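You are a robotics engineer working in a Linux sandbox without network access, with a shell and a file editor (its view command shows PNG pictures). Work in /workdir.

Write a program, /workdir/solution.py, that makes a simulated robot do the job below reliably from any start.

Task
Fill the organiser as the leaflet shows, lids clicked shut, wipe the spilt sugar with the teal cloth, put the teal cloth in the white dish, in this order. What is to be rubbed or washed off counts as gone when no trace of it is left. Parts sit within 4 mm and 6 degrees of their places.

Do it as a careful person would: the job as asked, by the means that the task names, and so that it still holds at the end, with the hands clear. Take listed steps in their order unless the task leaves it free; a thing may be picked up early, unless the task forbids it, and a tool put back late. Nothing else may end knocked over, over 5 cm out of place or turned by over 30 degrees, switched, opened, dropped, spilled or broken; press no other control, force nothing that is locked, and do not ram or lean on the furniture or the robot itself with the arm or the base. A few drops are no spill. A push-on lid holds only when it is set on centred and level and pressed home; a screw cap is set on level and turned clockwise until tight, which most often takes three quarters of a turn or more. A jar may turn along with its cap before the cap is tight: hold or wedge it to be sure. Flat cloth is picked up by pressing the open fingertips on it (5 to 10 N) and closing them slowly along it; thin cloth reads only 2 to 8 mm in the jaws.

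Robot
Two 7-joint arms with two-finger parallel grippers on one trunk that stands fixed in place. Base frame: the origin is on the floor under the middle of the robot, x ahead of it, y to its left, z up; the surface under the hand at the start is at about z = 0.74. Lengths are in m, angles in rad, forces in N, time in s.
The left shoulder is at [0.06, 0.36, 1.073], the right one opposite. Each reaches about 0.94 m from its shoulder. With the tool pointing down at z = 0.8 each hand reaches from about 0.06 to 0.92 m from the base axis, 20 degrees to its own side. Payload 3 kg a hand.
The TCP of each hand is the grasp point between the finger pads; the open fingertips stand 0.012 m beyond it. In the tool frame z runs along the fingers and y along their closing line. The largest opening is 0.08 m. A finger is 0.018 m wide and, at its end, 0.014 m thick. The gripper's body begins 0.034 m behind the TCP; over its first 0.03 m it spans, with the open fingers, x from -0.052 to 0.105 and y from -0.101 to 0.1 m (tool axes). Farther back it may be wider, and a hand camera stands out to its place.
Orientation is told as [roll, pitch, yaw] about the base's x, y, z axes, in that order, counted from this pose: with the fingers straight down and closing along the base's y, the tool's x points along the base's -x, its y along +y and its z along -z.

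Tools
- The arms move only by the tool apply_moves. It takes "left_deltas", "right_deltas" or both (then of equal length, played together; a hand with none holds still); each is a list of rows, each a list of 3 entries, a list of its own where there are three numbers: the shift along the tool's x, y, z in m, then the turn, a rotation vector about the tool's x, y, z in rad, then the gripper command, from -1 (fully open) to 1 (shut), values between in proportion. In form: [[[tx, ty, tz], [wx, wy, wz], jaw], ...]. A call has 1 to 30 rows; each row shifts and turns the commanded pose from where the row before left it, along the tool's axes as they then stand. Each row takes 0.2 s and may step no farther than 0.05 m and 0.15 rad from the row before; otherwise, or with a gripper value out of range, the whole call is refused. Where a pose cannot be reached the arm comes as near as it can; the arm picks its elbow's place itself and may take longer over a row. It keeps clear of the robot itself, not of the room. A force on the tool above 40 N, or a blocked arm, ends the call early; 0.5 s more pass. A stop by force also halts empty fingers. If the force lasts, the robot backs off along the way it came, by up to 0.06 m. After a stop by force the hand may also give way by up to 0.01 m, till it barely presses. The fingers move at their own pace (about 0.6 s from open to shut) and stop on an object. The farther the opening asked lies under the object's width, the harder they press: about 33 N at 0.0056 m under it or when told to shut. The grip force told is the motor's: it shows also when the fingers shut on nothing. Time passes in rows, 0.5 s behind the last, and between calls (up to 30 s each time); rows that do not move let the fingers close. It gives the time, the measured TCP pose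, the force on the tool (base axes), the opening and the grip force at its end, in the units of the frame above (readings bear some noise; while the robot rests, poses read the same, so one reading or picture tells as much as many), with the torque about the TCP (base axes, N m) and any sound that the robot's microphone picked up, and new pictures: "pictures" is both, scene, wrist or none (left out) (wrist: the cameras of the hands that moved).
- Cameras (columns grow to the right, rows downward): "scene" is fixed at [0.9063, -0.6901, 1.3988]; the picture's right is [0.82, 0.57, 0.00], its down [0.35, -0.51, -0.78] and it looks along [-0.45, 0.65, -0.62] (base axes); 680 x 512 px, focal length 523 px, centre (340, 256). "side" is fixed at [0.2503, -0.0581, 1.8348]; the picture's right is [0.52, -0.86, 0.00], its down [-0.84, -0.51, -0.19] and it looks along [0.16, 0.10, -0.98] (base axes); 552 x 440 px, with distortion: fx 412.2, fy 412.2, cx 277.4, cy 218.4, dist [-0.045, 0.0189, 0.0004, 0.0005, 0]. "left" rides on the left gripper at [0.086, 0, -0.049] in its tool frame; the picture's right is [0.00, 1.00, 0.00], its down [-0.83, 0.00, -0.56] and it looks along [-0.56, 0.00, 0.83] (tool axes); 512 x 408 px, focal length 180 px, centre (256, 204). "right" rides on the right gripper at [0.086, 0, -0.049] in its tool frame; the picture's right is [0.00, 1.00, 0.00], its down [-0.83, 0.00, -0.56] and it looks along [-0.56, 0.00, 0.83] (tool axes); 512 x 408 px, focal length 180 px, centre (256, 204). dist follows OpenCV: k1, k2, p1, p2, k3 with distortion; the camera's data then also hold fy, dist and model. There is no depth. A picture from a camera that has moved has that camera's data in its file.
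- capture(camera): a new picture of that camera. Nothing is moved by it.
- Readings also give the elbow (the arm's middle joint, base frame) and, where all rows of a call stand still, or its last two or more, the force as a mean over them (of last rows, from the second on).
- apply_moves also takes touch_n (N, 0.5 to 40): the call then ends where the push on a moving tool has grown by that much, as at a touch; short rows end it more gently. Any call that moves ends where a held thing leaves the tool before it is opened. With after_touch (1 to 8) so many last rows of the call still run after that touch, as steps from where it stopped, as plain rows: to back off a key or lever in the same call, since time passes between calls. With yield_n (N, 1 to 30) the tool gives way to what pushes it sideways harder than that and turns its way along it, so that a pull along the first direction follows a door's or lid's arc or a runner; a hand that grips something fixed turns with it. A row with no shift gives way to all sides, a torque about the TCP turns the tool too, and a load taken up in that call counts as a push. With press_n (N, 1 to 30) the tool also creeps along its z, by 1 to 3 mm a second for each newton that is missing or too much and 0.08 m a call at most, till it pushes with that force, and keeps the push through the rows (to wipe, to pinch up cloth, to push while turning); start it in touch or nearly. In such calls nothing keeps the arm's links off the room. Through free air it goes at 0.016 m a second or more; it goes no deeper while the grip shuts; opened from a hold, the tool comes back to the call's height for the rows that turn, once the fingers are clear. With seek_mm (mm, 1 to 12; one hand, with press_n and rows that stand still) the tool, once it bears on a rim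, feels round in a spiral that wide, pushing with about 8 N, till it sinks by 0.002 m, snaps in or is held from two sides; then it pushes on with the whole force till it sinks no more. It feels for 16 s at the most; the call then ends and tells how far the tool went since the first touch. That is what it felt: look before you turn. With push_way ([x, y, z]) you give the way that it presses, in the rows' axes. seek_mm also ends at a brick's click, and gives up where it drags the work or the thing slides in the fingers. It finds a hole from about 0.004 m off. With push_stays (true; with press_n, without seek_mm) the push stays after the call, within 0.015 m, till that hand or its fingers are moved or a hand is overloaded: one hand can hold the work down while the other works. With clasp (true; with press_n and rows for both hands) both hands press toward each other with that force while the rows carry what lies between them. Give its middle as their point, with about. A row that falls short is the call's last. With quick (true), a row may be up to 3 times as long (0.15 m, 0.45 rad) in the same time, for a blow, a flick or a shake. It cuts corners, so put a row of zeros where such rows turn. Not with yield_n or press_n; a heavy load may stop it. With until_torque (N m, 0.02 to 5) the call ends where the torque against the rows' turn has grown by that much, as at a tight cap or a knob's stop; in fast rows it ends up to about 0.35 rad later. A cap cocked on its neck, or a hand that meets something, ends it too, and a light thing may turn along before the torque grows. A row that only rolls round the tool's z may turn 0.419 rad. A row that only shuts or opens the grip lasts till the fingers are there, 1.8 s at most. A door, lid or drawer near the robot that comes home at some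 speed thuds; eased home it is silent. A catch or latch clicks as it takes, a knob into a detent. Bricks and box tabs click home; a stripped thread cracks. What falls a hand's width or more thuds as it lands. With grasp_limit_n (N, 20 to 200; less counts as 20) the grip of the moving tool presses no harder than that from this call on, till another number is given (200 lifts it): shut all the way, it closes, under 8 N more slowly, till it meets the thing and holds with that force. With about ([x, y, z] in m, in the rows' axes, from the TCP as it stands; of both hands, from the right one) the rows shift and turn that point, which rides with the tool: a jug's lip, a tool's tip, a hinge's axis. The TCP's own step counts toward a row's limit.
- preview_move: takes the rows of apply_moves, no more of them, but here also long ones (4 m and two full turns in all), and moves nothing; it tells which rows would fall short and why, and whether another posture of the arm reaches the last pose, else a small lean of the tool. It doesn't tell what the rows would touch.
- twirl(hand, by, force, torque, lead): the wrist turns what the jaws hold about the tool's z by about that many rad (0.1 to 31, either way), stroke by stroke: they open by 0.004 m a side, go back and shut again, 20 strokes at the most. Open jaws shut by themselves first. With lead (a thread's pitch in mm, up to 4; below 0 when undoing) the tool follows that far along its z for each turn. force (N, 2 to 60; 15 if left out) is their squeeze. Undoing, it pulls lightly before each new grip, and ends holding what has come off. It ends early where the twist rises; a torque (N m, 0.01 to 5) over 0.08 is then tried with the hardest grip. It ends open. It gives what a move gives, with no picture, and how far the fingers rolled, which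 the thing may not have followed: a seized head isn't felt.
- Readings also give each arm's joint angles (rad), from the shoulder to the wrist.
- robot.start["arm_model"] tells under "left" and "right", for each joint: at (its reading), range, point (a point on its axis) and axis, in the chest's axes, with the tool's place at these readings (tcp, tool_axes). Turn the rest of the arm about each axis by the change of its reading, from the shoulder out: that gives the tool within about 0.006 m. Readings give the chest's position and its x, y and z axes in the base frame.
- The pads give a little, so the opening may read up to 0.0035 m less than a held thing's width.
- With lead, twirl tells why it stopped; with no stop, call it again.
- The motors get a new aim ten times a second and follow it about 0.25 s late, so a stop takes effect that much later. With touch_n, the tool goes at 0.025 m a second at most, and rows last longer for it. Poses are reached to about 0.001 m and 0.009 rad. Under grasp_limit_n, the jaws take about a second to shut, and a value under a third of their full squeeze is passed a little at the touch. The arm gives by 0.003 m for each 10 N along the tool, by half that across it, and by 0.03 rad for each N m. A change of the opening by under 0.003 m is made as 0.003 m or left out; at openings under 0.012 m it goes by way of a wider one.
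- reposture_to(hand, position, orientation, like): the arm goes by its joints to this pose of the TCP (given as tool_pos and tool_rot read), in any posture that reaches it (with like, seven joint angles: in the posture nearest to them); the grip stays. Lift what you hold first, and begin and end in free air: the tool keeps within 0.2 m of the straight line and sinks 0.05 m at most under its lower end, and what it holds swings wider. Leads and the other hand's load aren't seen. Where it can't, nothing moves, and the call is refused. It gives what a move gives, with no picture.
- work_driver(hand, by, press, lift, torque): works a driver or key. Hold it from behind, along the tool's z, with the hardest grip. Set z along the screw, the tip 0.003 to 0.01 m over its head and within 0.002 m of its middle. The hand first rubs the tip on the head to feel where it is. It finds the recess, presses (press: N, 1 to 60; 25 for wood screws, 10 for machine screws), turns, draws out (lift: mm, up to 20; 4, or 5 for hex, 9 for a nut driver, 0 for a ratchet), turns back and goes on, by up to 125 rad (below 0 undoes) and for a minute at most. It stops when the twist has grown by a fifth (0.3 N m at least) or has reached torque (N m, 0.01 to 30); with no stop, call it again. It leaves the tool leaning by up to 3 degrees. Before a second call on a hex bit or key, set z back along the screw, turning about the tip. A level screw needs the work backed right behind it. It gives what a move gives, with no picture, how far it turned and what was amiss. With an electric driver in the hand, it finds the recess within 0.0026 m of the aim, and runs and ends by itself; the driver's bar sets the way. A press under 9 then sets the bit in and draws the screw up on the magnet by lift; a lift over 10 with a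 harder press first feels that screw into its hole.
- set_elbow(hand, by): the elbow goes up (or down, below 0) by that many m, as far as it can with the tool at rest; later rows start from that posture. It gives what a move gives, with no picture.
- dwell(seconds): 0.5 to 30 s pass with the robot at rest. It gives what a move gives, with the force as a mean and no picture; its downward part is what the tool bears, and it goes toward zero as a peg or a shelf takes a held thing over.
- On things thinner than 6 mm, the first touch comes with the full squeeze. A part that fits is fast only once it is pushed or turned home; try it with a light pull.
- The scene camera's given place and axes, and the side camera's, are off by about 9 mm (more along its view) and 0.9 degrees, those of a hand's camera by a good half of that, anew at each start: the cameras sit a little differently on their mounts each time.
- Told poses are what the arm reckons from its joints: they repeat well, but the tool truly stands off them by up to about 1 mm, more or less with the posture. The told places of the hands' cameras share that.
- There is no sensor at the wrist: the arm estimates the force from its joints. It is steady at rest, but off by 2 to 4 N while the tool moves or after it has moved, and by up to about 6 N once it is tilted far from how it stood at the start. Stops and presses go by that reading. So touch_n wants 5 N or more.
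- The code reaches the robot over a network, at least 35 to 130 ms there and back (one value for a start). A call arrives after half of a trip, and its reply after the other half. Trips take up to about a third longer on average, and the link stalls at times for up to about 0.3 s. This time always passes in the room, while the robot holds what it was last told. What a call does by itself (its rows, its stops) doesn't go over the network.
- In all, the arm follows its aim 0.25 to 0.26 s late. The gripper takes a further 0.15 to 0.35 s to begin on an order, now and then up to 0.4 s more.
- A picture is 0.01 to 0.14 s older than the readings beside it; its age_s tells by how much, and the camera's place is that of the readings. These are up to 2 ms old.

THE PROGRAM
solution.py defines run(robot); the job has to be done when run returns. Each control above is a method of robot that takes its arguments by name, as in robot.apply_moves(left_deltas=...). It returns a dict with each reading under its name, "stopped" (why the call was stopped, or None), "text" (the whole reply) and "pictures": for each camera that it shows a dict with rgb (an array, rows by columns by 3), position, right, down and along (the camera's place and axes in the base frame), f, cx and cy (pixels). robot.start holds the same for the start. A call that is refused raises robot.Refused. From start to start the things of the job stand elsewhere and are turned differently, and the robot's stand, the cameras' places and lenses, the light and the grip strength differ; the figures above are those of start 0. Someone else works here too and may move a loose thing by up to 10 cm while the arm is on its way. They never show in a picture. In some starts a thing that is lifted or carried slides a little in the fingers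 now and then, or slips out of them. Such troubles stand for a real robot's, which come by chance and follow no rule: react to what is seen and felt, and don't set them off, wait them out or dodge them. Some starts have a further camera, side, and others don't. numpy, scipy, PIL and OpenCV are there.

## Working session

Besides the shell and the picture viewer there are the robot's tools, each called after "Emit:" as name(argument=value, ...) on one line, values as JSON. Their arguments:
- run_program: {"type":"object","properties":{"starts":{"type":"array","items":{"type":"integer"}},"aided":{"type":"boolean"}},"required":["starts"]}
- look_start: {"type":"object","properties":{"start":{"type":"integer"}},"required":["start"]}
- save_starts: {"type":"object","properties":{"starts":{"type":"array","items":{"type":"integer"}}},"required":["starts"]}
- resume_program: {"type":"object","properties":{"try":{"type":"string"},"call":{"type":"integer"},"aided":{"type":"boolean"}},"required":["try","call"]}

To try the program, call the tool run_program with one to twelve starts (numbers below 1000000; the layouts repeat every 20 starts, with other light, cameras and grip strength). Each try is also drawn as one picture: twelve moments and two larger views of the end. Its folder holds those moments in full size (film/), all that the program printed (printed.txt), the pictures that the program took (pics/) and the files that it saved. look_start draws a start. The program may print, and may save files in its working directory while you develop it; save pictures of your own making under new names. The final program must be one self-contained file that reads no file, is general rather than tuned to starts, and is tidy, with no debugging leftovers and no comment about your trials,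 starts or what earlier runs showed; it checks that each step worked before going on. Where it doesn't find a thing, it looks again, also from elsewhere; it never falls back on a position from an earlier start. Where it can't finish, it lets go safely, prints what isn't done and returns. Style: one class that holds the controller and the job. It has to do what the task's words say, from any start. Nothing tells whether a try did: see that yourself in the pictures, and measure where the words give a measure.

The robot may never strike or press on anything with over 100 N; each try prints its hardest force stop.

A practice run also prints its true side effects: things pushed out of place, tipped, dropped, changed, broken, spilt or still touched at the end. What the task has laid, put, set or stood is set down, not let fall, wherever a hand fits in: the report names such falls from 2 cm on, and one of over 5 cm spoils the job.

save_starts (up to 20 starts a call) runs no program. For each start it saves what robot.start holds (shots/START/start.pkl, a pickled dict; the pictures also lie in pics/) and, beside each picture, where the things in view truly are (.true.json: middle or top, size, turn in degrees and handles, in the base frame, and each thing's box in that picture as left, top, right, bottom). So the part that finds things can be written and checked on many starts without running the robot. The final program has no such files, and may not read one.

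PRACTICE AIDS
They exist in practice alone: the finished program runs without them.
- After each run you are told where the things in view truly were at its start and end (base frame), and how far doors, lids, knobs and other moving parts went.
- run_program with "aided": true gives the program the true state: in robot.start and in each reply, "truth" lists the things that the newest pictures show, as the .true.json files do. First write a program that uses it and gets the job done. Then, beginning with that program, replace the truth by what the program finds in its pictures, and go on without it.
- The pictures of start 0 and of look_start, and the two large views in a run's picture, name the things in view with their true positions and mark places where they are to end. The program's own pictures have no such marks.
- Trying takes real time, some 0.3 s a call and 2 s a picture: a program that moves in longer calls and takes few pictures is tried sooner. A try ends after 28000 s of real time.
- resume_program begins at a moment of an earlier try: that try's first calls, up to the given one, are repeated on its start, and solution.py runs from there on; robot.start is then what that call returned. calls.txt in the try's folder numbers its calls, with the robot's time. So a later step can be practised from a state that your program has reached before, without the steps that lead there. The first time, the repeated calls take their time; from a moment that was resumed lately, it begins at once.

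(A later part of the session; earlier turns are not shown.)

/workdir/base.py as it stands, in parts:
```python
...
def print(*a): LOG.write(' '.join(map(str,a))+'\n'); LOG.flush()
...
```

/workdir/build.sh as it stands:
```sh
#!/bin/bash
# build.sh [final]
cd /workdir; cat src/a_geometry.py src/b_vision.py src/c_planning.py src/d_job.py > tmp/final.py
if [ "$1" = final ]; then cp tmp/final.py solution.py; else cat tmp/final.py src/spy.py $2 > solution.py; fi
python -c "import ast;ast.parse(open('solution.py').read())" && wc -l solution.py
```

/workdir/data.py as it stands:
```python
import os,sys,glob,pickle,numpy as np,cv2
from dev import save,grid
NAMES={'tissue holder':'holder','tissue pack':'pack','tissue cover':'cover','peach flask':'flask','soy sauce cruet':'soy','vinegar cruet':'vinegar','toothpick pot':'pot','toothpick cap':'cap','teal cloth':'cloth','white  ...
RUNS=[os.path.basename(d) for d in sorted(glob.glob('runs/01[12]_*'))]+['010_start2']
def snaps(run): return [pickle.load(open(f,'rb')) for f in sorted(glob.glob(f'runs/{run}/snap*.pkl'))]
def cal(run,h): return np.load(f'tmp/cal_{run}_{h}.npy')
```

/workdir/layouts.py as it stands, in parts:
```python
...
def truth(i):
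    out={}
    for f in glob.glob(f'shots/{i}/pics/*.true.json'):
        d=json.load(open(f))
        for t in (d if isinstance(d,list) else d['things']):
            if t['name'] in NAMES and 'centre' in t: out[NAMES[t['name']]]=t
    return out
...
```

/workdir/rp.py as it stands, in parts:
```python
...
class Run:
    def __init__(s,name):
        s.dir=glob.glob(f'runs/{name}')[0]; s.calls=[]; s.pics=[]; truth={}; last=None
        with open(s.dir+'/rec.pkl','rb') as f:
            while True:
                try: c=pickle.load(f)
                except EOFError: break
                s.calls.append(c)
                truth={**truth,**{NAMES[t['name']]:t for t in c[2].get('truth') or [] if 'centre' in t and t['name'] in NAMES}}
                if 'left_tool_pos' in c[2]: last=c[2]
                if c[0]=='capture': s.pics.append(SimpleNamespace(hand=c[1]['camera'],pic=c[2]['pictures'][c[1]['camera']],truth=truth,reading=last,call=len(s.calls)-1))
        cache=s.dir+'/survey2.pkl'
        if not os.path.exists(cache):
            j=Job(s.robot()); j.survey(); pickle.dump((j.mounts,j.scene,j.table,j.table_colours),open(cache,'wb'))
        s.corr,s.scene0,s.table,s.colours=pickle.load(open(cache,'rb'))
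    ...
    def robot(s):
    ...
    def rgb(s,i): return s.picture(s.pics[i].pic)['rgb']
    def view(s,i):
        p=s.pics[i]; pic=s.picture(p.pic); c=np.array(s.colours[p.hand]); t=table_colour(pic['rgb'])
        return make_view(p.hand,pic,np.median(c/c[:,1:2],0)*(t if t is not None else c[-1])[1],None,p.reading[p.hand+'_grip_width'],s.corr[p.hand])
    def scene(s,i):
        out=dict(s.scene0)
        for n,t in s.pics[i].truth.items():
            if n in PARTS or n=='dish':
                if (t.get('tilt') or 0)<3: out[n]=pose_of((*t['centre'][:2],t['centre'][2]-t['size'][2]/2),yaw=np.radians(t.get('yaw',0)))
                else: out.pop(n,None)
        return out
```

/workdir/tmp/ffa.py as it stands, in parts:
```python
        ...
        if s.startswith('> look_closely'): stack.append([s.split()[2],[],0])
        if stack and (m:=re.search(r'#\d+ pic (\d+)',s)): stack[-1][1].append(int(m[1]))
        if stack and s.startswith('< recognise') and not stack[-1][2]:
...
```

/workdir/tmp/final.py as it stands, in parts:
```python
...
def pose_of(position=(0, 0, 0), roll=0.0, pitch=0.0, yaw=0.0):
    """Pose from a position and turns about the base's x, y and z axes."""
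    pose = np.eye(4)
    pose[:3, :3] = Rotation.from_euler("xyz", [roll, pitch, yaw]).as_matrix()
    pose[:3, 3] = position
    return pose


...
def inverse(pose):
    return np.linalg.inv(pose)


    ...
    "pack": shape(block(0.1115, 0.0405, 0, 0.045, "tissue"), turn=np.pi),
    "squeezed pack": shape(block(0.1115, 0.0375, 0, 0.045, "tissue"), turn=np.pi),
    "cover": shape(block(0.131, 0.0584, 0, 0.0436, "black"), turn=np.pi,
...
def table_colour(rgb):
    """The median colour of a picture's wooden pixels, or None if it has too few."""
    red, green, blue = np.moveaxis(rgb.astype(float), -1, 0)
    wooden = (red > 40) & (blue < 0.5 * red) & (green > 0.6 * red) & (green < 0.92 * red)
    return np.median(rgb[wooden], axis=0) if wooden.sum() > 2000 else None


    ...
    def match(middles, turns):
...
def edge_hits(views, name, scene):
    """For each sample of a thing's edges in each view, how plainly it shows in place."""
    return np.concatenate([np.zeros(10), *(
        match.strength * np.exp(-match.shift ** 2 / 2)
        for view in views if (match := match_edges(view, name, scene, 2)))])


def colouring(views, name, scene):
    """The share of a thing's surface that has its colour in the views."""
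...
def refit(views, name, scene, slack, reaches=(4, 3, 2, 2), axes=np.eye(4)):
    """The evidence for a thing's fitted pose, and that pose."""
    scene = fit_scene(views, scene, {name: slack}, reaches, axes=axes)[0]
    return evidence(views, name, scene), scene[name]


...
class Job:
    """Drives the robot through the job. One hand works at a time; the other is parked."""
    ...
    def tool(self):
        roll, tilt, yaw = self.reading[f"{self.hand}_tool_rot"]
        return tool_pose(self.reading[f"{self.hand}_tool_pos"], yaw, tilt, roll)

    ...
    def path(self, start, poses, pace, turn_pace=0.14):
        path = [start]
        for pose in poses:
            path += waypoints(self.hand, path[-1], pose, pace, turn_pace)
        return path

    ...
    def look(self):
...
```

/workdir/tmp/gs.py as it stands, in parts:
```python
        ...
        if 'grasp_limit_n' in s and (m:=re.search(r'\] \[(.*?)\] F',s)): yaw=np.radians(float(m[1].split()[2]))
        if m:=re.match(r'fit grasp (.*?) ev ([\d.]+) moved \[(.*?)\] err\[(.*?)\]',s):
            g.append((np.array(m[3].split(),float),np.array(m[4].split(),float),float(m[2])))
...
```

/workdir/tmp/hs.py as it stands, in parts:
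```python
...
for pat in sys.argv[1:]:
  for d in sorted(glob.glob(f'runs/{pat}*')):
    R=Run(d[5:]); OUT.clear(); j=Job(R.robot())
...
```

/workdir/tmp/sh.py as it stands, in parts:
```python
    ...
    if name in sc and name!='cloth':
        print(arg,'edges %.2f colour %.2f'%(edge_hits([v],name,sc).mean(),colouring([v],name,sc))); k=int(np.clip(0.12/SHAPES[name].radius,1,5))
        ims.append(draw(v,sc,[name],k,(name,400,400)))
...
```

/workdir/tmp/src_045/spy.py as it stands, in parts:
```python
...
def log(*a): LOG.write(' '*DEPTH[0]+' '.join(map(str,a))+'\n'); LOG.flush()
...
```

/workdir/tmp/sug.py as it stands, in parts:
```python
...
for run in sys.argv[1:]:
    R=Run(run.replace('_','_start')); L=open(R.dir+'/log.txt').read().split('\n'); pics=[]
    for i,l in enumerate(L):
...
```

View /workdir/tmp/b.png

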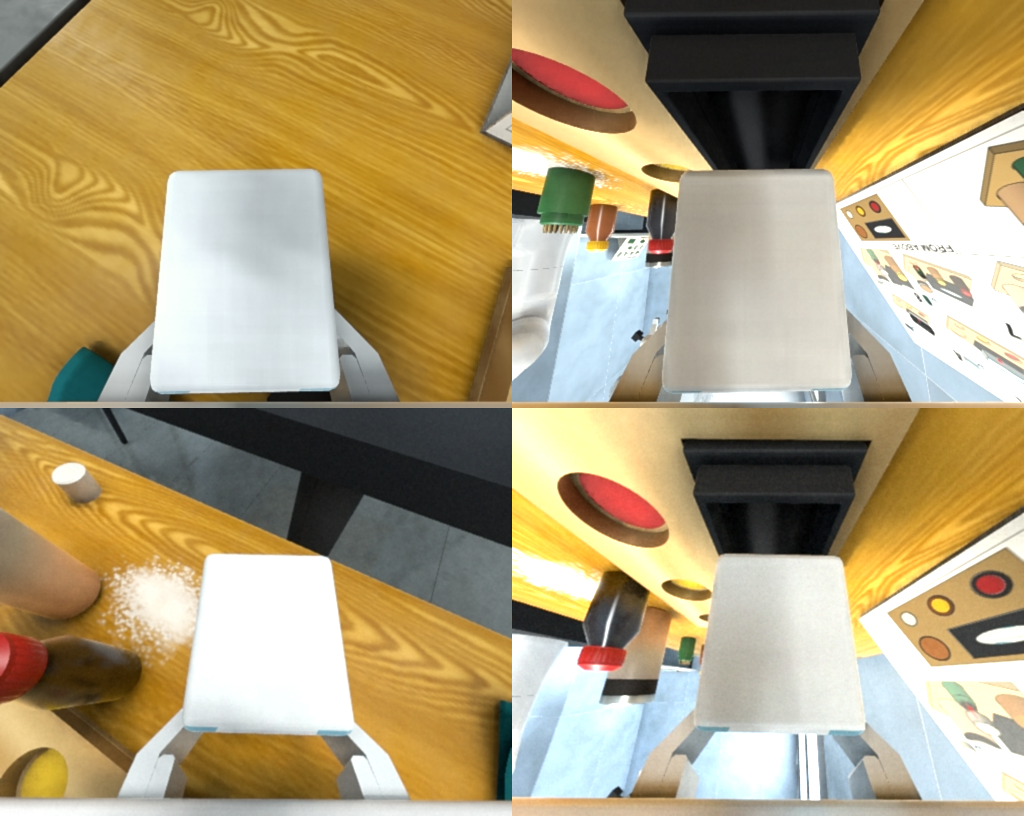

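```bash
cd /workdir && cat > tmp/hold.py <<'E'
# replay grasp + measure_hold of recorded runs; print evidence and edge-only figures
exec(open('rp.py').read())
import re
for pat in sys.argv[1:]:
  for d in sorted(glob.glob(f'runs/{pat}*')):
    if not os.path.exists(d+'/rec.pkl'): continue
    R=Run(d[5:]); pic=None; g=None
    for l in open(d+'/log.txt'):
        s=l.strip()
        if m:=re.search(r'#\d+ pic (\d+)',s): pic=int(m[1])
        if s.startswith('fit grasp'): g=(pic,re.match(r'fit grasp (.*?) ev',s)[1])
        if s.startswith('< measure_hold') and g:
            a,b=R.view(g[0]),R.view(pic); look=g[1]; name=look.replace('squeezed ','')
            ev=re.search(r'ev ([\d.]+)/([\d.]+)',s)
            # picture-to-picture likeness of the gradients inside the hand's neighbourhood
            t=R.pics[g[0]].truth[name]
            print(d[5:],name,g[0],pic,ev[0],'FAIL' in s,(re.search(r'CHANGED\[.*?\]',s) or [''])[0]) if float(ev[1])<0.5 else None
E
grep -h "measure_hold" runs/04[2-6]_*/log.txt runs/03[4-6]_*/log.txt | grep -o "ev [0-9.]*/[0-9.]*" | awk '{split($2,a,"/"); printf "%.1f\n", a[1]}' | sort | uniq -c
cat > tmp/hold2.py <<'E'
exec(open('rp.py').read())
# replay a whole recorded run through the present program while it stays in step
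def replay(run,upto):
    R=Run(run); j=Job(R.robot()); out=[]
    _m=Job.measure_hold
    def mh(self,view,gain):
        h=self.held; sc={n:p for n,p in self.scene.items() if n!=h.name}; sc[h.shape]=view.tool@h.seen
        print(run,h.name,'edges %.2f'%edge_hits([view],h.shape,sc).mean(),'at grasp %.2f'%h.edges,'colour %.2f'%colouring([view],h.shape,sc))
        return _m(self,view,gain)
E
python - <<'E'
exec(open('/workdir/rp.py').read())
for run,g,p,tilt in (('045_start95',44,45,0),('045_start89',37,38,0)):
    R=Run(run); a,b=R.view(g),R.view(p); t=R.pics[p].truth['pack']
    P=pose_of((*t['centre'][:2],t['centre'][2]-0.0225),yaw=np.radians(t['yaw']))
    sc={n:q for n,q in R.scene(p).items() if n!='pack'}
    s,P=refit([b],'squeezed pack',{**sc,'squeezed pack':P},(0.002,)*3+(0.02,)*3); held=inverse(b.tool)@P
    for v in (a,b):
        S={'squeezed pack':v.tool@held}; print(run,'edges %.2f colour %.2f'%(edge_hits([v],'squeezed pack',S).mean(),colouring([v],'squeezed pack',S)), v.image[250,250], table_colour(R.rgb(g if v is a else p)))
    for sw in (0.1,0.2,0.4,0.8,1.3,-0.2,-0.5):
        S={'squeezed pack':b.tool@pose_of(pitch=sw)@held}; print('   swing',sw,'edges %.2f'%edge_hits([b],'squeezed pack',S).mean())
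E
```

```text
      2 0.0
      1 0.1
      4 0.5
      7 0.6
     12 0.7
      6 0.8
     17 0.9
      8 1.0
      5 1.1
      2 1.2
045_start95 edges 0.42 colour 0.79 [148.09 155.3  157.77] [182. 139.  54.]
045_start95 edges 0.39 colour 0.56 [147.89 142.42 131.86] [112.  82.  32.]
   swing 0.1 edges 0.05
   swing 0.2 edges 0.02
   swing 0.4 edges 0.04
   swing 0.8 edges 0.04
   swing 1.3 edges 0.03
   swing -0.2 edges 0.04
   swing -0.5 edges 0.03
045_start89 edges 0.23 colour 0.76 [202.03 208.61 207.68] [158. 121.  46.]
045_start89 edges 0.22 colour 0.52 [147.01 146.3  136.87] [110.  84.  30.]
   swing 0.1 edges 0.16
   swing 0.2 edges 0.02
   swing 0.4 edges 0.05
   swing 0.8 edges 0.03
   swing 1.3 edges 0.15
   swing -0.2 edges 0.05
   swing -0.5 edges 0.12
```

```bash
cd /workdir && grep -n "measure_hold" runs/039*/log.txt runs/04[0-4]*/log.txt | cut -c1-220; ls runs | tail -22; cat tmp/res*.py | head -60; ls tmp/*.py
```

```text
runs/042_start111/log.txt:291:  < measure_hold . True ev 0.97/0.85 err[-0.0 -1.0 0.0][41.0] tilt 90/90 cpu 0.2
runs/042_start111/log.txt:325:  < measure_hold . True ev 0.85/0.68 err[0.2 -0.3 -0.4][0.1] HOLD CHANGED[-0.1 0.4 0.6] cpu 0.1
runs/043_start111/log.txt:56:  < measure_hold . True ev 0.80/0.85 err[-0.5 -0.2 -0.9][-0.1] cpu 0.2
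runs/044_start111/log.txt:4: < measure_hold . FAIL ev 0.14/1.02 err[0.5 -36.2 -75.2][-0.8] tilt 0/80 HOLD CHANGED[-0.4 -0.1 56.2] cpu 0.2
runs/044_start111/log.txt:52:  < measure_hold . True ev 1.05/1.08 err[0.3 -0.7 -1.3][-27.8] tilt 90/90 cpu 0.2
runs/044_start111/log.txt:84:  < measure_hold . True ev 0.70/0.69 err[-0.9 -0.1 0.3][0.2] cpu 0.1
037_start107
038_start108
038_start109
038_start110
038_start111
038_start112
038_start113
039_start111
040_start111
041_start111
042_start111
043_start111
044_start111
045_start88
045_start89
045_start90
045_start91
045_start92
045_start93
045_start94
045_start95
046_start93
# resume helper: holder and pack seated, cover dropped near its seat

SEARCH_ORDER = tuple(n for n in SEARCH_ORDER if n not in ('cover','holder','pack'))
_survey = Job.survey
def survey(self):
    _survey(self)
    for n in ('holder','pack'): self.scene[n] = seat_of(self.scene, n)
    self.scene['cover'] = raised(seat_of(self.scene,'cover'),0); self.locate('cover')
Job.survey = survey
_bring=Job.bring_on
def bring_on(self,name):
    pickle.dump((self.scene,self.table),open('scene_%d.pkl'%self.robot.n,'wb')); return _bring(self,name)
Job.bring_on=bring_on

import base64
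def survey(self):
    self.mounts,self.scene,self.table,self.table_colours,self.held=pickle.loads(base64.b64decode(b'gASVGxIAAAAAAAAofZQojARsZWZ0lIwFdHlwZXOUjA9TaW1wbGVOYW1lc3BhY2WUk5QpUpR9lCiMBmNhbWVyYZSMFm51bXB5Ll9jb3JlLm11bHRpYXJyYXmUjAxfcmVjb25zdHJ1Y3SUk5SMBW51bXB5lIwHbmRhcnJheZSTlEsAhZRDAWKUh5RSlChLAUsESwSGlGgLjAVkdHlwZZSTlIwCZjiUiYiHlFKUKEsDjAE8lE5OTkr/////Sv////9LAHSUYolDgO4ndQOM/+8/wxoqWtpAcz8ZezWDo0SDv3HpTxWmgWS/lr2HJGvkcr8jgwijjf/vPyoMf2tWMIM/GF4wtpGAFL9MrYzUdVuDP/jhQ5NQGYO/8KTBH0f/7z/PfgoD+R9sPwAAAAAAAAAAAAAAAAAAAAAAAAAAAAAAAAAAAAAAAPA/lHSUYowEdG9vbJRoCmgNSwCFlGgPh5RSlChLAUsESwSGlGgXiUOA3gEe2RCwW7+uX4bH+//vP0Dc12hn+R2/1J7tL6CHHj9epUaF7Xzqv74Ovdqb91e/IITMkHr04b+s7wWJDyCmP8J3Ft959OG/DncZ+V7yS7+E06IO8HzqP+zxAPLBubY/AAAAAAAAAAAAAAAAAAAAAAAAAAAAAAAAAAAAAAAA8D+UdJRidWKMBXJpZ2h0lGgEKVKUfZQoaAdoCmgNSwCFlGgPh5RSlChLAUsESwSGlGgXiUOAy9fVudP/7z8pmtRY1QJ3P4qVhOuTv2o/jDvITcvwZL80CDbYUBV3v+i1J/W//+8/EtzWUFgtdj+67g6Ae5JfP7AHoCqUf2q/Ugp7JYVAdr+zgssU1v/vP3sOxz5BuXC/AAAAAAAAAAAAAAAAAAAAAAAAAAAAAAAAAAAAAAAA8D+UdJRiaBxoCmgNSwCFlGgPh5RSlChLAUsESwSGlGgXiUOALILWu5YoVL/ka0D7+v/vP8CQE/zjxkO/MvEdL2XqMT/SI3JA/nzqv1fqs7YPPla/uOUkOmP04b/AqK8w32GmPxihYptj9OG/xIFmMV4GKb9DJ2RN/nzqP+fzkwBEzbY/AAAAAAAAAAAAAAAAAAAAAAAAAAAAAAAAAAAAAAAA8D+UdJRidWJ1fZQojAdsZWFmbGV0lGgKaA1LAIWUaA+HlFKUKEsBSwRLBIaUaBeJQ4C6jyAIPfvvP3G+NbZOdKG/AAAAAAAAAACQf0qdkKnuP3C+NbZOdKE/uo8gCD377z8AAAAAAAAAAC4EwQnCg3k/AAAAAAAAAAAAAAAAAAAAAP///////+8/AAAAgBSu5z8AAAAAAAAAAAAAAAAAAAAAAAAAAAAAAAAAAAAAAADwP5R0lGKMBHRyYXmUaApoDUsAhZRoD4eUUpQoSwFLBEsEhpRoF4lDgJ+Ll+3//+8/OJhKsG0pMT8AAAAAAAAAAIazMzbPaOU/CphKsG0pMb+fi5ft///vPwAAAAAAAAAAbtR0oORCs78AAAAAAAAAAAAAAAAAAAAA+///////7z8AAACAFK7nPwAAAAAAAAAAAAAAAAAAAAAAAAAAAAAAAAAAAAAAAPA/lHSUYowEZGlzaJRoCmgNSwCFlGgPh5RSlChLAUsESwSGlGgXiUOALZFRE2wEwb/Plt7DR7fvvwAAAAAAAAAAPjv5aUIs5T/Plt7DR7fvPy6RURNsBMG/AAAAAAAAAABny+EsiYPdvwAAAAAAAAAAAAAAAAAAAAD+///////vPwAAAIAUruc/AAAAAAAAAAAAAAAAAAAAAAAAAAAAAAAAAAAAAAAA8D+UdJRijAVjbG90aJRoCmgNSwCFlGgPh5RSlChLAUsESwSGlGgXiUOAGtGhKNvt7z+ZqlV8YQexvwAAAAAAAAAA7BX8shCx3j+ZqlV8YQexPxrRoSjb7e8/AAAAAAAAAABM6XrFNWXOPwAAAAAAAAAAAAAAAAAAAAAAAAAAAADwP65H4XoUruc/AAAAAAAAAAAAAAAAAAAAAAAAAAAAAAAAAAAAAAAA8D+UdJRijAVmbGFza5RoCmgNSwCFlGgPh5RSlChLAUsESwSGlGgXiUOAAAAAAAAA8D8AAAAAAAAAAAAAAAAAAAAAtTn+eqUf4T8AAAAAAAAAAAAAAAAAAPA/AAAAAAAAAAAFYswFgr3GvwAAAAAAAAAAAAAAAAAAAAAAAAAAAADwPwAAAIAUruc/AAAAAAAAAAAAAAAAAAAAAAAAAAAAAAAAAAAAAAAA8D+UdJRijANzb3mUaApoDUsAhZRoD4eUUpQoSwFLBEs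EhpRoF4lDgAAAAAAAAPA/AAAAAAAAAAAAAAAAAAAAAPbay/R5KOI/AAAAAAAAAAAAAAAAAADwPwAAAAAAAAAAGVuv5PpJWr8AAAAAAAAAAAAAAAAAAAAAAAAAAAAA8D8AAACAFK7nPwAAAAAAAAAAAAAAAAAAAAAAAAAAAAAAAAAAAAAAAPA/lHSUYowHdmluZWdhcpRoCmgNSwCFlGgPh5RSlChLAUsESwSGlGgXiUOAAAAAAAAA8D8AAAAAAAAAAAAAAAAAAAAAJNrJ2a4y5D8AAAAAAAAAAAAAAAAAAPA/AAAAAAAAAADKnxgkP4XNvwAAAAAAAAAAAAAAAAAAAAAAAAAAAADwPwAAAIAUruc/AAAAAAAAAAAAAAAAAAAAAAAAAAAAAAAAAAAAAAAA8D+UdJRijANwb3SUaApoDUsAhZRoD4eUUpQoSwFLBEsEhpRoF4lDgAAAAAAAAPA/AAAAAAAAAAAAAAAAAAAAAIib2nQGyt4/AAAAAAAAAAAAAAAAAADwPwAAAAAAAAAAWprnMQ761L8AAAAAAAAAAAAAAAAAAAAAAAAAAAAA8D8AAACAFK7nPwAAAAAAAAAAAAAAAAAAAAAAAAAAAAAAAAAAAAAAAPA/lHSUYowDY2FwlGgKaA1LAIWUaA+HlFKUKEsBSwRLBIaUaBeJQ4AAAAAAAADwPwAAAAAAAAAAAAAAAAAAAABYsbb7QyXaPwAAAAAAAAAAAAAAAAAA8D8AAAAAAAAAAED0dK5Arcm/AAAAAAAAAAAAAAAAAAAAAAAAAAAAAPA/AAAAgBSu5z8AAAAAAAAAAAAAAAAAAAAAAAAAAAAAAAAAAAAAAADwP5R0lGKMBmhvbGRlcpRoCmgNSwCFlGgPh5RSlChLAUsESwSGlGgXiUOAOKhKsG0pMT+fi5ft///vvwAAAAAAAAAAvBDx/W1/5j+fi5ft///vPwqoSrBtKTE/AAAAAAAAAAC/nex624KgvwAAAAAAAAAAAAAAAAAAAAD7///////vP/7UeGk73+c/AAAAAAAAAAAAAAAAAAAAAAAAAAAAAAAAAAAAAAAA8D+UdJRijARwYWNrlGgKaA1LAIWUaA+HlFKUKEsBSwRLBIaUaBeJQ4A4qEqwbSkxP5+Ll+3//++/AAAAAAAAAAC8EPH9bX/mP5+Ll+3//+8/CqhKsG0pMT8AAAAAAAAAAL+d7HrbgqC/AAAAAAAAAAAAAAAAAAAAAPv//////+8/fT813s735z8AAAAAAAAAAAAAAAAAAAAAAAAAAAAAAAAAAAAAAADwP5R0lGKMBWNvdmVylGgKaA1LAIWUaA+HlFKUKEsBSwRLBIaUaBSMAmY4lImIh5RSlChLA2gYTk5OSv////9K/////0sAdJRiiUOAn/WAwLG11j97sUhS7OrtPwAAAAAAAAAArpKYYnvH5T96sUhS7Ortv6D1gMCxtdY/AAAAAAAAAABQcTZ886XVPwAAAAAAAAAAAAAAAAAAAAD////////vP65H4XoUruc/AAAAAAAAAAAAAAAAAAAAAAAAAAAAAAAAAAAAAAAA8D+UdJRidWgKaA1LAIWUaA+HlFKUKEsBSwRLAoaUaBSMAmY0lImIh5RSlChLA2gYTk5OSv////9K/////0sAdJRiiUMgNYnBPmwSAz81icE+5vspvze0iD/m+ym/N7SIP2wSAz+UdJRifZQoaAFdlChoCmgNSwCFlGgPh5RSlChLAUsDhZRoF4lDGAAAAAAAgGhAAAAAAADgYUAAAAAAAABJQJR0lGJoCmgNSwCFlGgPh5RSlChLAUsDhZRoF4lDGAAAAAAAgGhAAAAAAAAAYkAAAAAAAIBKQJR0lGJoCmgNSwCFlGgPh5RSlChLAUsDhZRoF4lDGAAAAAAAAGhAAAAAAACgYUAAAAAAAABLQJR0lGJoCmgNSwCFlGgPh5RSlChLAUsDhZRoF4lDGAAAAAAA4GdAAAAAAACgYUAAAAAAAABLQJR0lGJoCmgNSwCFlGgPh5RSlChLAUsDhZRoF4lDGAAAAAAAIGlAAAAAAABAYkAAAAAAAABMQJR0lGJoCmgNSwCFlGgPh5RSlChLAUsDhZRoF4lDGAAAAAAAwGhAAAAAAADgYUAAAAAAAIBJQJR0lGJoCmgNSwCFlGgPh5RSlChLAUsDhZRoF4lDGAAAAAAAIGdAAAAAAACgYEAAAAAAAIBHQJR0lGJoCmgNSwCFlGgPh5RSlChLAUsDhZRoF4lDGAAAAAAAYGdAAAAAAAAAYUAAAAAAAIBJQJR0lGJoCmgNSwCFlGgPh5RSlChLAUsDhZRoF4lDGAAAAAAAQGZAAAAAAAAAYEAAAAAAAIBFQJR0lGJlaCNdlChoCmgNSwCFlGgPh5RSlChLAUsDhZR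oF4lDGAAAAAAAQGRAAAAAAADAXkAAAAAAAABHQJR0lGJoCmgNSwCFlGgPh5RSlChLAUsDhZRoF4lDGAAAAAAAAGVAAAAAAAAAYEAAAAAAAABJQJR0lGJoCmgNSwCFlGgPh5RSlChLAUsDhZRoF4lDGAAAAAAAYGRAAAAAAAAAX0AAAAAAAABIQJR0lGJoCmgNSwCFlGgPh5RSlChLAUsDhZRoF4lDGAAAAAAAwGNAAAAAAAAAXkAAAAAAAIBHQJR0lGJoCmgNSwCFlGgPh5RSlChLAUsDhZRoF4lDGAAAAAAAoGRAAAAAAAAAX0AAAAAAAIBFQJR0lGJoCmgNSwCFlGgPh5RSlChLAUsDhZRoF4lDGAAAAAAA4GZAAAAAAAAgYUAAAAAAAABJQJR0lGJoCmgNSwCFlGgPh5RSlChLAUsDhZRoF4lDGAAAAAAAwGNAAAAAAABAXUAAAAAAAIBDQJR0lGJoCmgNSwCFlGgPh5RSlChLAUsDhZRoF4lDGAAAAAAAgGRAAAAAAACAXkAAAAAAAIBEQJR0lGJoCmgNSwCFlGgPh5RSlChLAUsDhZRoF4lDGAAAAAAAAGNAAAAAAAAAXEAAAAAAAABEQJR0lGJldWgEKVKUfZQojARuYW1llGiAjAVzaGFwZZRogIwFc2NvcmWUaAiMBnNjYWxhcpSTlGiHQwgoUuxJr0PwP5SGlFKUjARwb3NllGgKaA1LAIWUaA+HlFKUKEsBSwRLBIaUaIeJQ4B+usKv5f/vv/7YUjtoVGs/ya5CEX8WcD8A20Rb+cg9v2PZJkLDfWs/PqHqhNn/7z9/y6skjR91PwBwUewbFzm/gqpaY5oEcL9/jSeRyix1P2fctvbV/++/YG4E3j0Bnz8AAAAAAAAAAAAAAAAAAAAAAAAAAAAAAAAAAAAAAADwP5R0lGKMBHNlZW6UaApoDUsAhZRoD4eUUpQoSwFLBEsEhpRoh4lDgH66wq/l/++//thSO2hUaz/JrkIRfxZwPwDbRFv5yD2/Y9kmQsN9az8+oeqE2f/vP3/LqySNH3U/AHBR7BsXOb+CqlpjmgRwv3+NJ5HKLHU/Z9y29tX/779gbgTePQGfPwAAAAAAAAAAAAAAAAAAAAAAAAAAAAAAAAAAAAAAAPA/lHSUYowFd2lkdGiURz+uANG3F1jijARob2xklGgEKVKUfZQoag4BAABoCmgNSwCFlGgPh5RSlChLAUsESwSGlGiHiUOAAFVEEw5v7r8AAAAAAAAAAFDpLzfvxtO/TAYvpmO4UT8AAAAAAAAAAAAAAAAAAPA/AAAAAAAAAAAAAAAAAAAAAFDpLzfvxtM/AAAAAAAAAAAAVUQTDm/uv0D8zLe1e6A/AAAAAAAAAAAAAAAAAAAAAAAAAAAAAAAAAAAAAAAA8D+UdJRiahwBAABHP641P3ztkWiMBGNvc3SURwAAAAAAAAAAjAR3aWRllEc/tHrhR64Ue4wGbmFycm93lEc/si0OVgQYk3VidWJ0lC4='))
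    self.hand='left'; self.openings['left']=0; self.done={'holder','pack'}
    print(self.set_down(seat_of(self.scene,'cover')@pose_of(yaw=np.pi),0.033)); self.let_go(); self.locate('cover')
Job.survey=survey
tmp/cov.py
tmp/cov2.py
tmp/e1.py
tmp/e2.py
tmp/e3.py
tmp/e4.py
tmp/ev.py
tmp/fallback_022.py
tmp/few.py
tmp/ff.py
tmp/ffa.py
tmp/final.py
tmp/final_v1.py
tmp/gs.py
tmp/h111.py
tmp/hold.py
tmp/hold2.py
tmp/hs.py
tmp/inj.py
tmp/mount.py
tmp/q.py
tmp/q2.py
tmp/res.py
tmp/res2.py
tmp/rg.py
tmp/rg2.py
tmp/s1.py
tmp/s2.py
tmp/sh.py
tmp/st.py
tmp/stop.py
tmp/sug.py
tmp/sugf.py
tmp/t.py
tmp/t3.py
tmp/t4.py
tmp/tw.py
tmp/x1.pygrep: runs/039*/log.txt: No such file or directory
```

```bash
cd /workdir; (timeout 560 python tmp/ffa.py 045 > tmp/ffa045.txt 2>&1 &) ; timeout 560 python tmp/ffa.py 036 2>&1 | tail -20; sleep 5; cat tmp/ffa045.txt
```

```text
036_82:cap:70:4 ev 0.22 [-497.2 1128.7  749.5] tilt 18/90 top 0.0 5.8s BAD
036_84:cap:95:4 ev 0.17 [-327.9  764.5  774.9] tilt 90/90 top 0.0 5.8s BAD
045_88:cover:41:4 ev 0.92 [-0.8  0.4 -8.5] tilt 179/168 top 0.0 9.0s BAD
045_93:cover:57:4 ev 0.16 [ 124.3   30.8 -248.9] tilt 74/50 top 0.0 6.9s BAD
045_93:cover:69:4 ev 0.09 [631.7 712.7 761.8] tilt 0/180 top 0.0 5.3s BAD
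```

```bash
cd /workdir && ./build.sh final && sed -n 1,150p solution.py; python - <<'E'
import ast,re
src=open('/workdir/solution.py').read(); t=ast.parse(src)
names=[]
for n in ast.walk(t):
    if isinstance(n,(ast.FunctionDef,ast.ClassDef)): names.append(n.name)
for n in t.body:
    if isinstance(n,ast.Assign): names+=[x.id for x in ast.walk(n.targets[0]) if isinstance(x,ast.Name)]
    if isinstance(n,(ast.Import,ast.ImportFrom)): names+=[a.asname or a.name for a in n.names]
print('unused:',[n for n in names if len(re.findall(r'\b'+n+r'\b',src))<2])
print(re.findall(r'open\(|truth|pickle|TODO',src))
E
```

```text
2031 solution.py
"""Fill the table organiser, wipe up the spilt sugar and put the cloth in the dish.

Everything is found with the two hand cameras, which are first calibrated on the
organiser's tray. Lengths are in metres and angles in radians. A pose is a 4 x 4
matrix; a thing's own frame has its origin in the middle of its underside.
"""

import functools
import itertools
from collections import Counter, defaultdict
from types import SimpleNamespace

import cv2
import numpy as np
from scipy.ndimage import map_coordinates, maximum_filter1d
from scipy.sparse.csgraph import connected_components
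from scipy.spatial import ConvexHull, cKDTree
from scipy.spatial.transform import Rotation

# ---------------------------------------------------------------------------- poses

FINGERS_DOWN = np.diag([-1.0, 1.0, -1.0, 1.0])


def pose_of(position=(0, 0, 0), roll=0.0, pitch=0.0, yaw=0.0):
    """Pose from a position and turns about the base's x, y and z axes."""
    pose = np.eye(4)
    pose[:3, :3] = Rotation.from_euler("xyz", [roll, pitch, yaw]).as_matrix()
    pose[:3, 3] = position
    return pose


def tool_pose(position, yaw=0.0, tilt=0.0, roll=0.0):
    """Pose of a hand that points down, leaning by tilt about its closing line."""
    return pose_of(position, roll, tilt, yaw) @ FINGERS_DOWN


def small_motion(step):
    """Pose from a shift and a rotation vector."""
    pose = np.eye(4)
    pose[:3, :3] = Rotation.from_rotvec(step[3:]).as_matrix()
    pose[:3, 3] = step[:3]
    return pose


def shifted(pose, shift):
    moved = pose.copy()
    moved[:3, 3] += shift
    return moved


def raised(pose, height):
    return shifted(pose, (0, 0, height))


def inverse(pose):
    return np.linalg.inv(pose)


def transform(pose, points):
    return points @ pose[:3, :3].T + pose[:3, 3]


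def heading(pose):
    return np.arctan2(pose[1, 0], pose[0, 0])


def wrapped(angle, period=2 * np.pi):
    return (angle + period / 2) % period - period / 2


def unit(vectors):
    return vectors / (np.linalg.norm(vectors, axis=-1, keepdims=True) + 1e-12)


# --------------------------------------------------------------------------- shapes

def circle(radius, z, centre=(0, 0), count=36):
    angles = np.arange(count) * 2 * np.pi / count
    return np.column_stack([centre[0] + radius * np.cos(angles),
                            centre[1] + radius * np.sin(angles), np.full(count, z)])


def rectangle(length, width, z, centre=(0, 0)):
    corners = np.array([(1, 1), (-1, 1), (-1, -1), (1, -1)]) * (length / 2, width / 2)
    return np.column_stack([corners + centre, np.full(4, z)])


def along_loop(corners, spacing):
    """Evenly spaced points on a closed polygon, and the polygon's direction at each."""
    sides = np.roll(corners, -1, axis=0) - corners
    lengths = np.linalg.norm(sides, axis=1)
    ends = np.cumsum(lengths)
    count = max(4, round(ends[-1] / spacing))
    marks = (np.arange(count) + 0.5) * ends[-1] / count
    side = np.searchsorted(ends, marks)
    share = 1 - (ends[side] - marks) / lengths[side]
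    return corners[side] + share[:, None] * sides[side], unit(sides[side])


def edge_samples(points, directions, face, other_face):
    """Rows of a point on an edge, the edge's direction and its two faces' normals."""
    return np.stack(np.broadcast_arrays(points, directions, face, other_face), axis=1)


def rim(corners, facing=1):
    """Edge samples round the mouth of a hollow that opens up (1) or down (-1)."""
    points, directions = along_loop(corners, 0.004)
    return edge_samples(points, directions, (0, 0, facing), np.cross((0, 0, 1), directions))


def solid(*loops, colour=None, spacing=0.004):
    """Convex solid round some corner loops, with samples of its edges and shuffled surface."""
    corners = np.vstack(loops)
    hull = ConvexHull(corners)
    faces = hull.equations[:, :3]
    points, normals, edges = [], [], []
    for index, (triangle, face) in enumerate(zip(corners[hull.simplices], faces)):
        a, b, c = triangle
        steps = int(np.ceil(max(np.linalg.norm([b - a, c - a, c - b], axis=1)) / spacing * 2))
        u, v = np.triu_indices(steps + 1)
        points.append(a + np.outer(u / steps, b - a) + np.outer(1 - v / steps, c - a))
        normals.append(np.tile(face, (len(u), 1)))
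        for start, end, neighbour in zip((b, c, a), (c, a, b), hull.neighbors[index]):
            if neighbour > index and face @ faces[neighbour] < 0.9999:
                count = max(1, round(np.linalg.norm(end - start) / spacing))
                marks = start + np.outer((np.arange(count) + 0.5) / count, end - start)
                edges.append(edge_samples(marks, unit(end - start), face, faces[neighbour]))
    points, normals = np.vstack(points), np.vstack(normals)
    kept = np.unique(np.round(points / spacing).astype(int), axis=0, return_index=True)[1]
    kept = np.random.default_rng(0).permutation(kept)
    return SimpleNamespace(corners=corners, planes=np.unique(hull.equations.round(7), axis=0),
                           points=points[kept], normals=normals[kept], edges=np.vstack(edges),
                           colour=colour)


def block(length, width, bottom, top, colour=None, centre=(0, 0)):
    return solid(rectangle(length, width, bottom, centre),
                 rectangle(length, width, top, centre), colour=colour)


def lathed(*profile, colour=None):
    return solid(*(circle(radius, z) for radius, z in profile), colour=colour)


def cloud(*solids):
    """Points on the faces and edges of some solids."""
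    sharp = [piece.edges[(piece.edges[:, 2] * piece.edges[:, 3]).sum(axis=1) < 0.9, 0]
             for piece in solids]
    return np.vstack([piece.points for piece in solids] + sharp)
unused: ['__init__']
[]
```

```bash
cd /workdir && cp solution.py tmp/final_v2.py && rm -rf tmp/src_v2 && cp -r src tmp/src_v2
```

```text
(no output)
```

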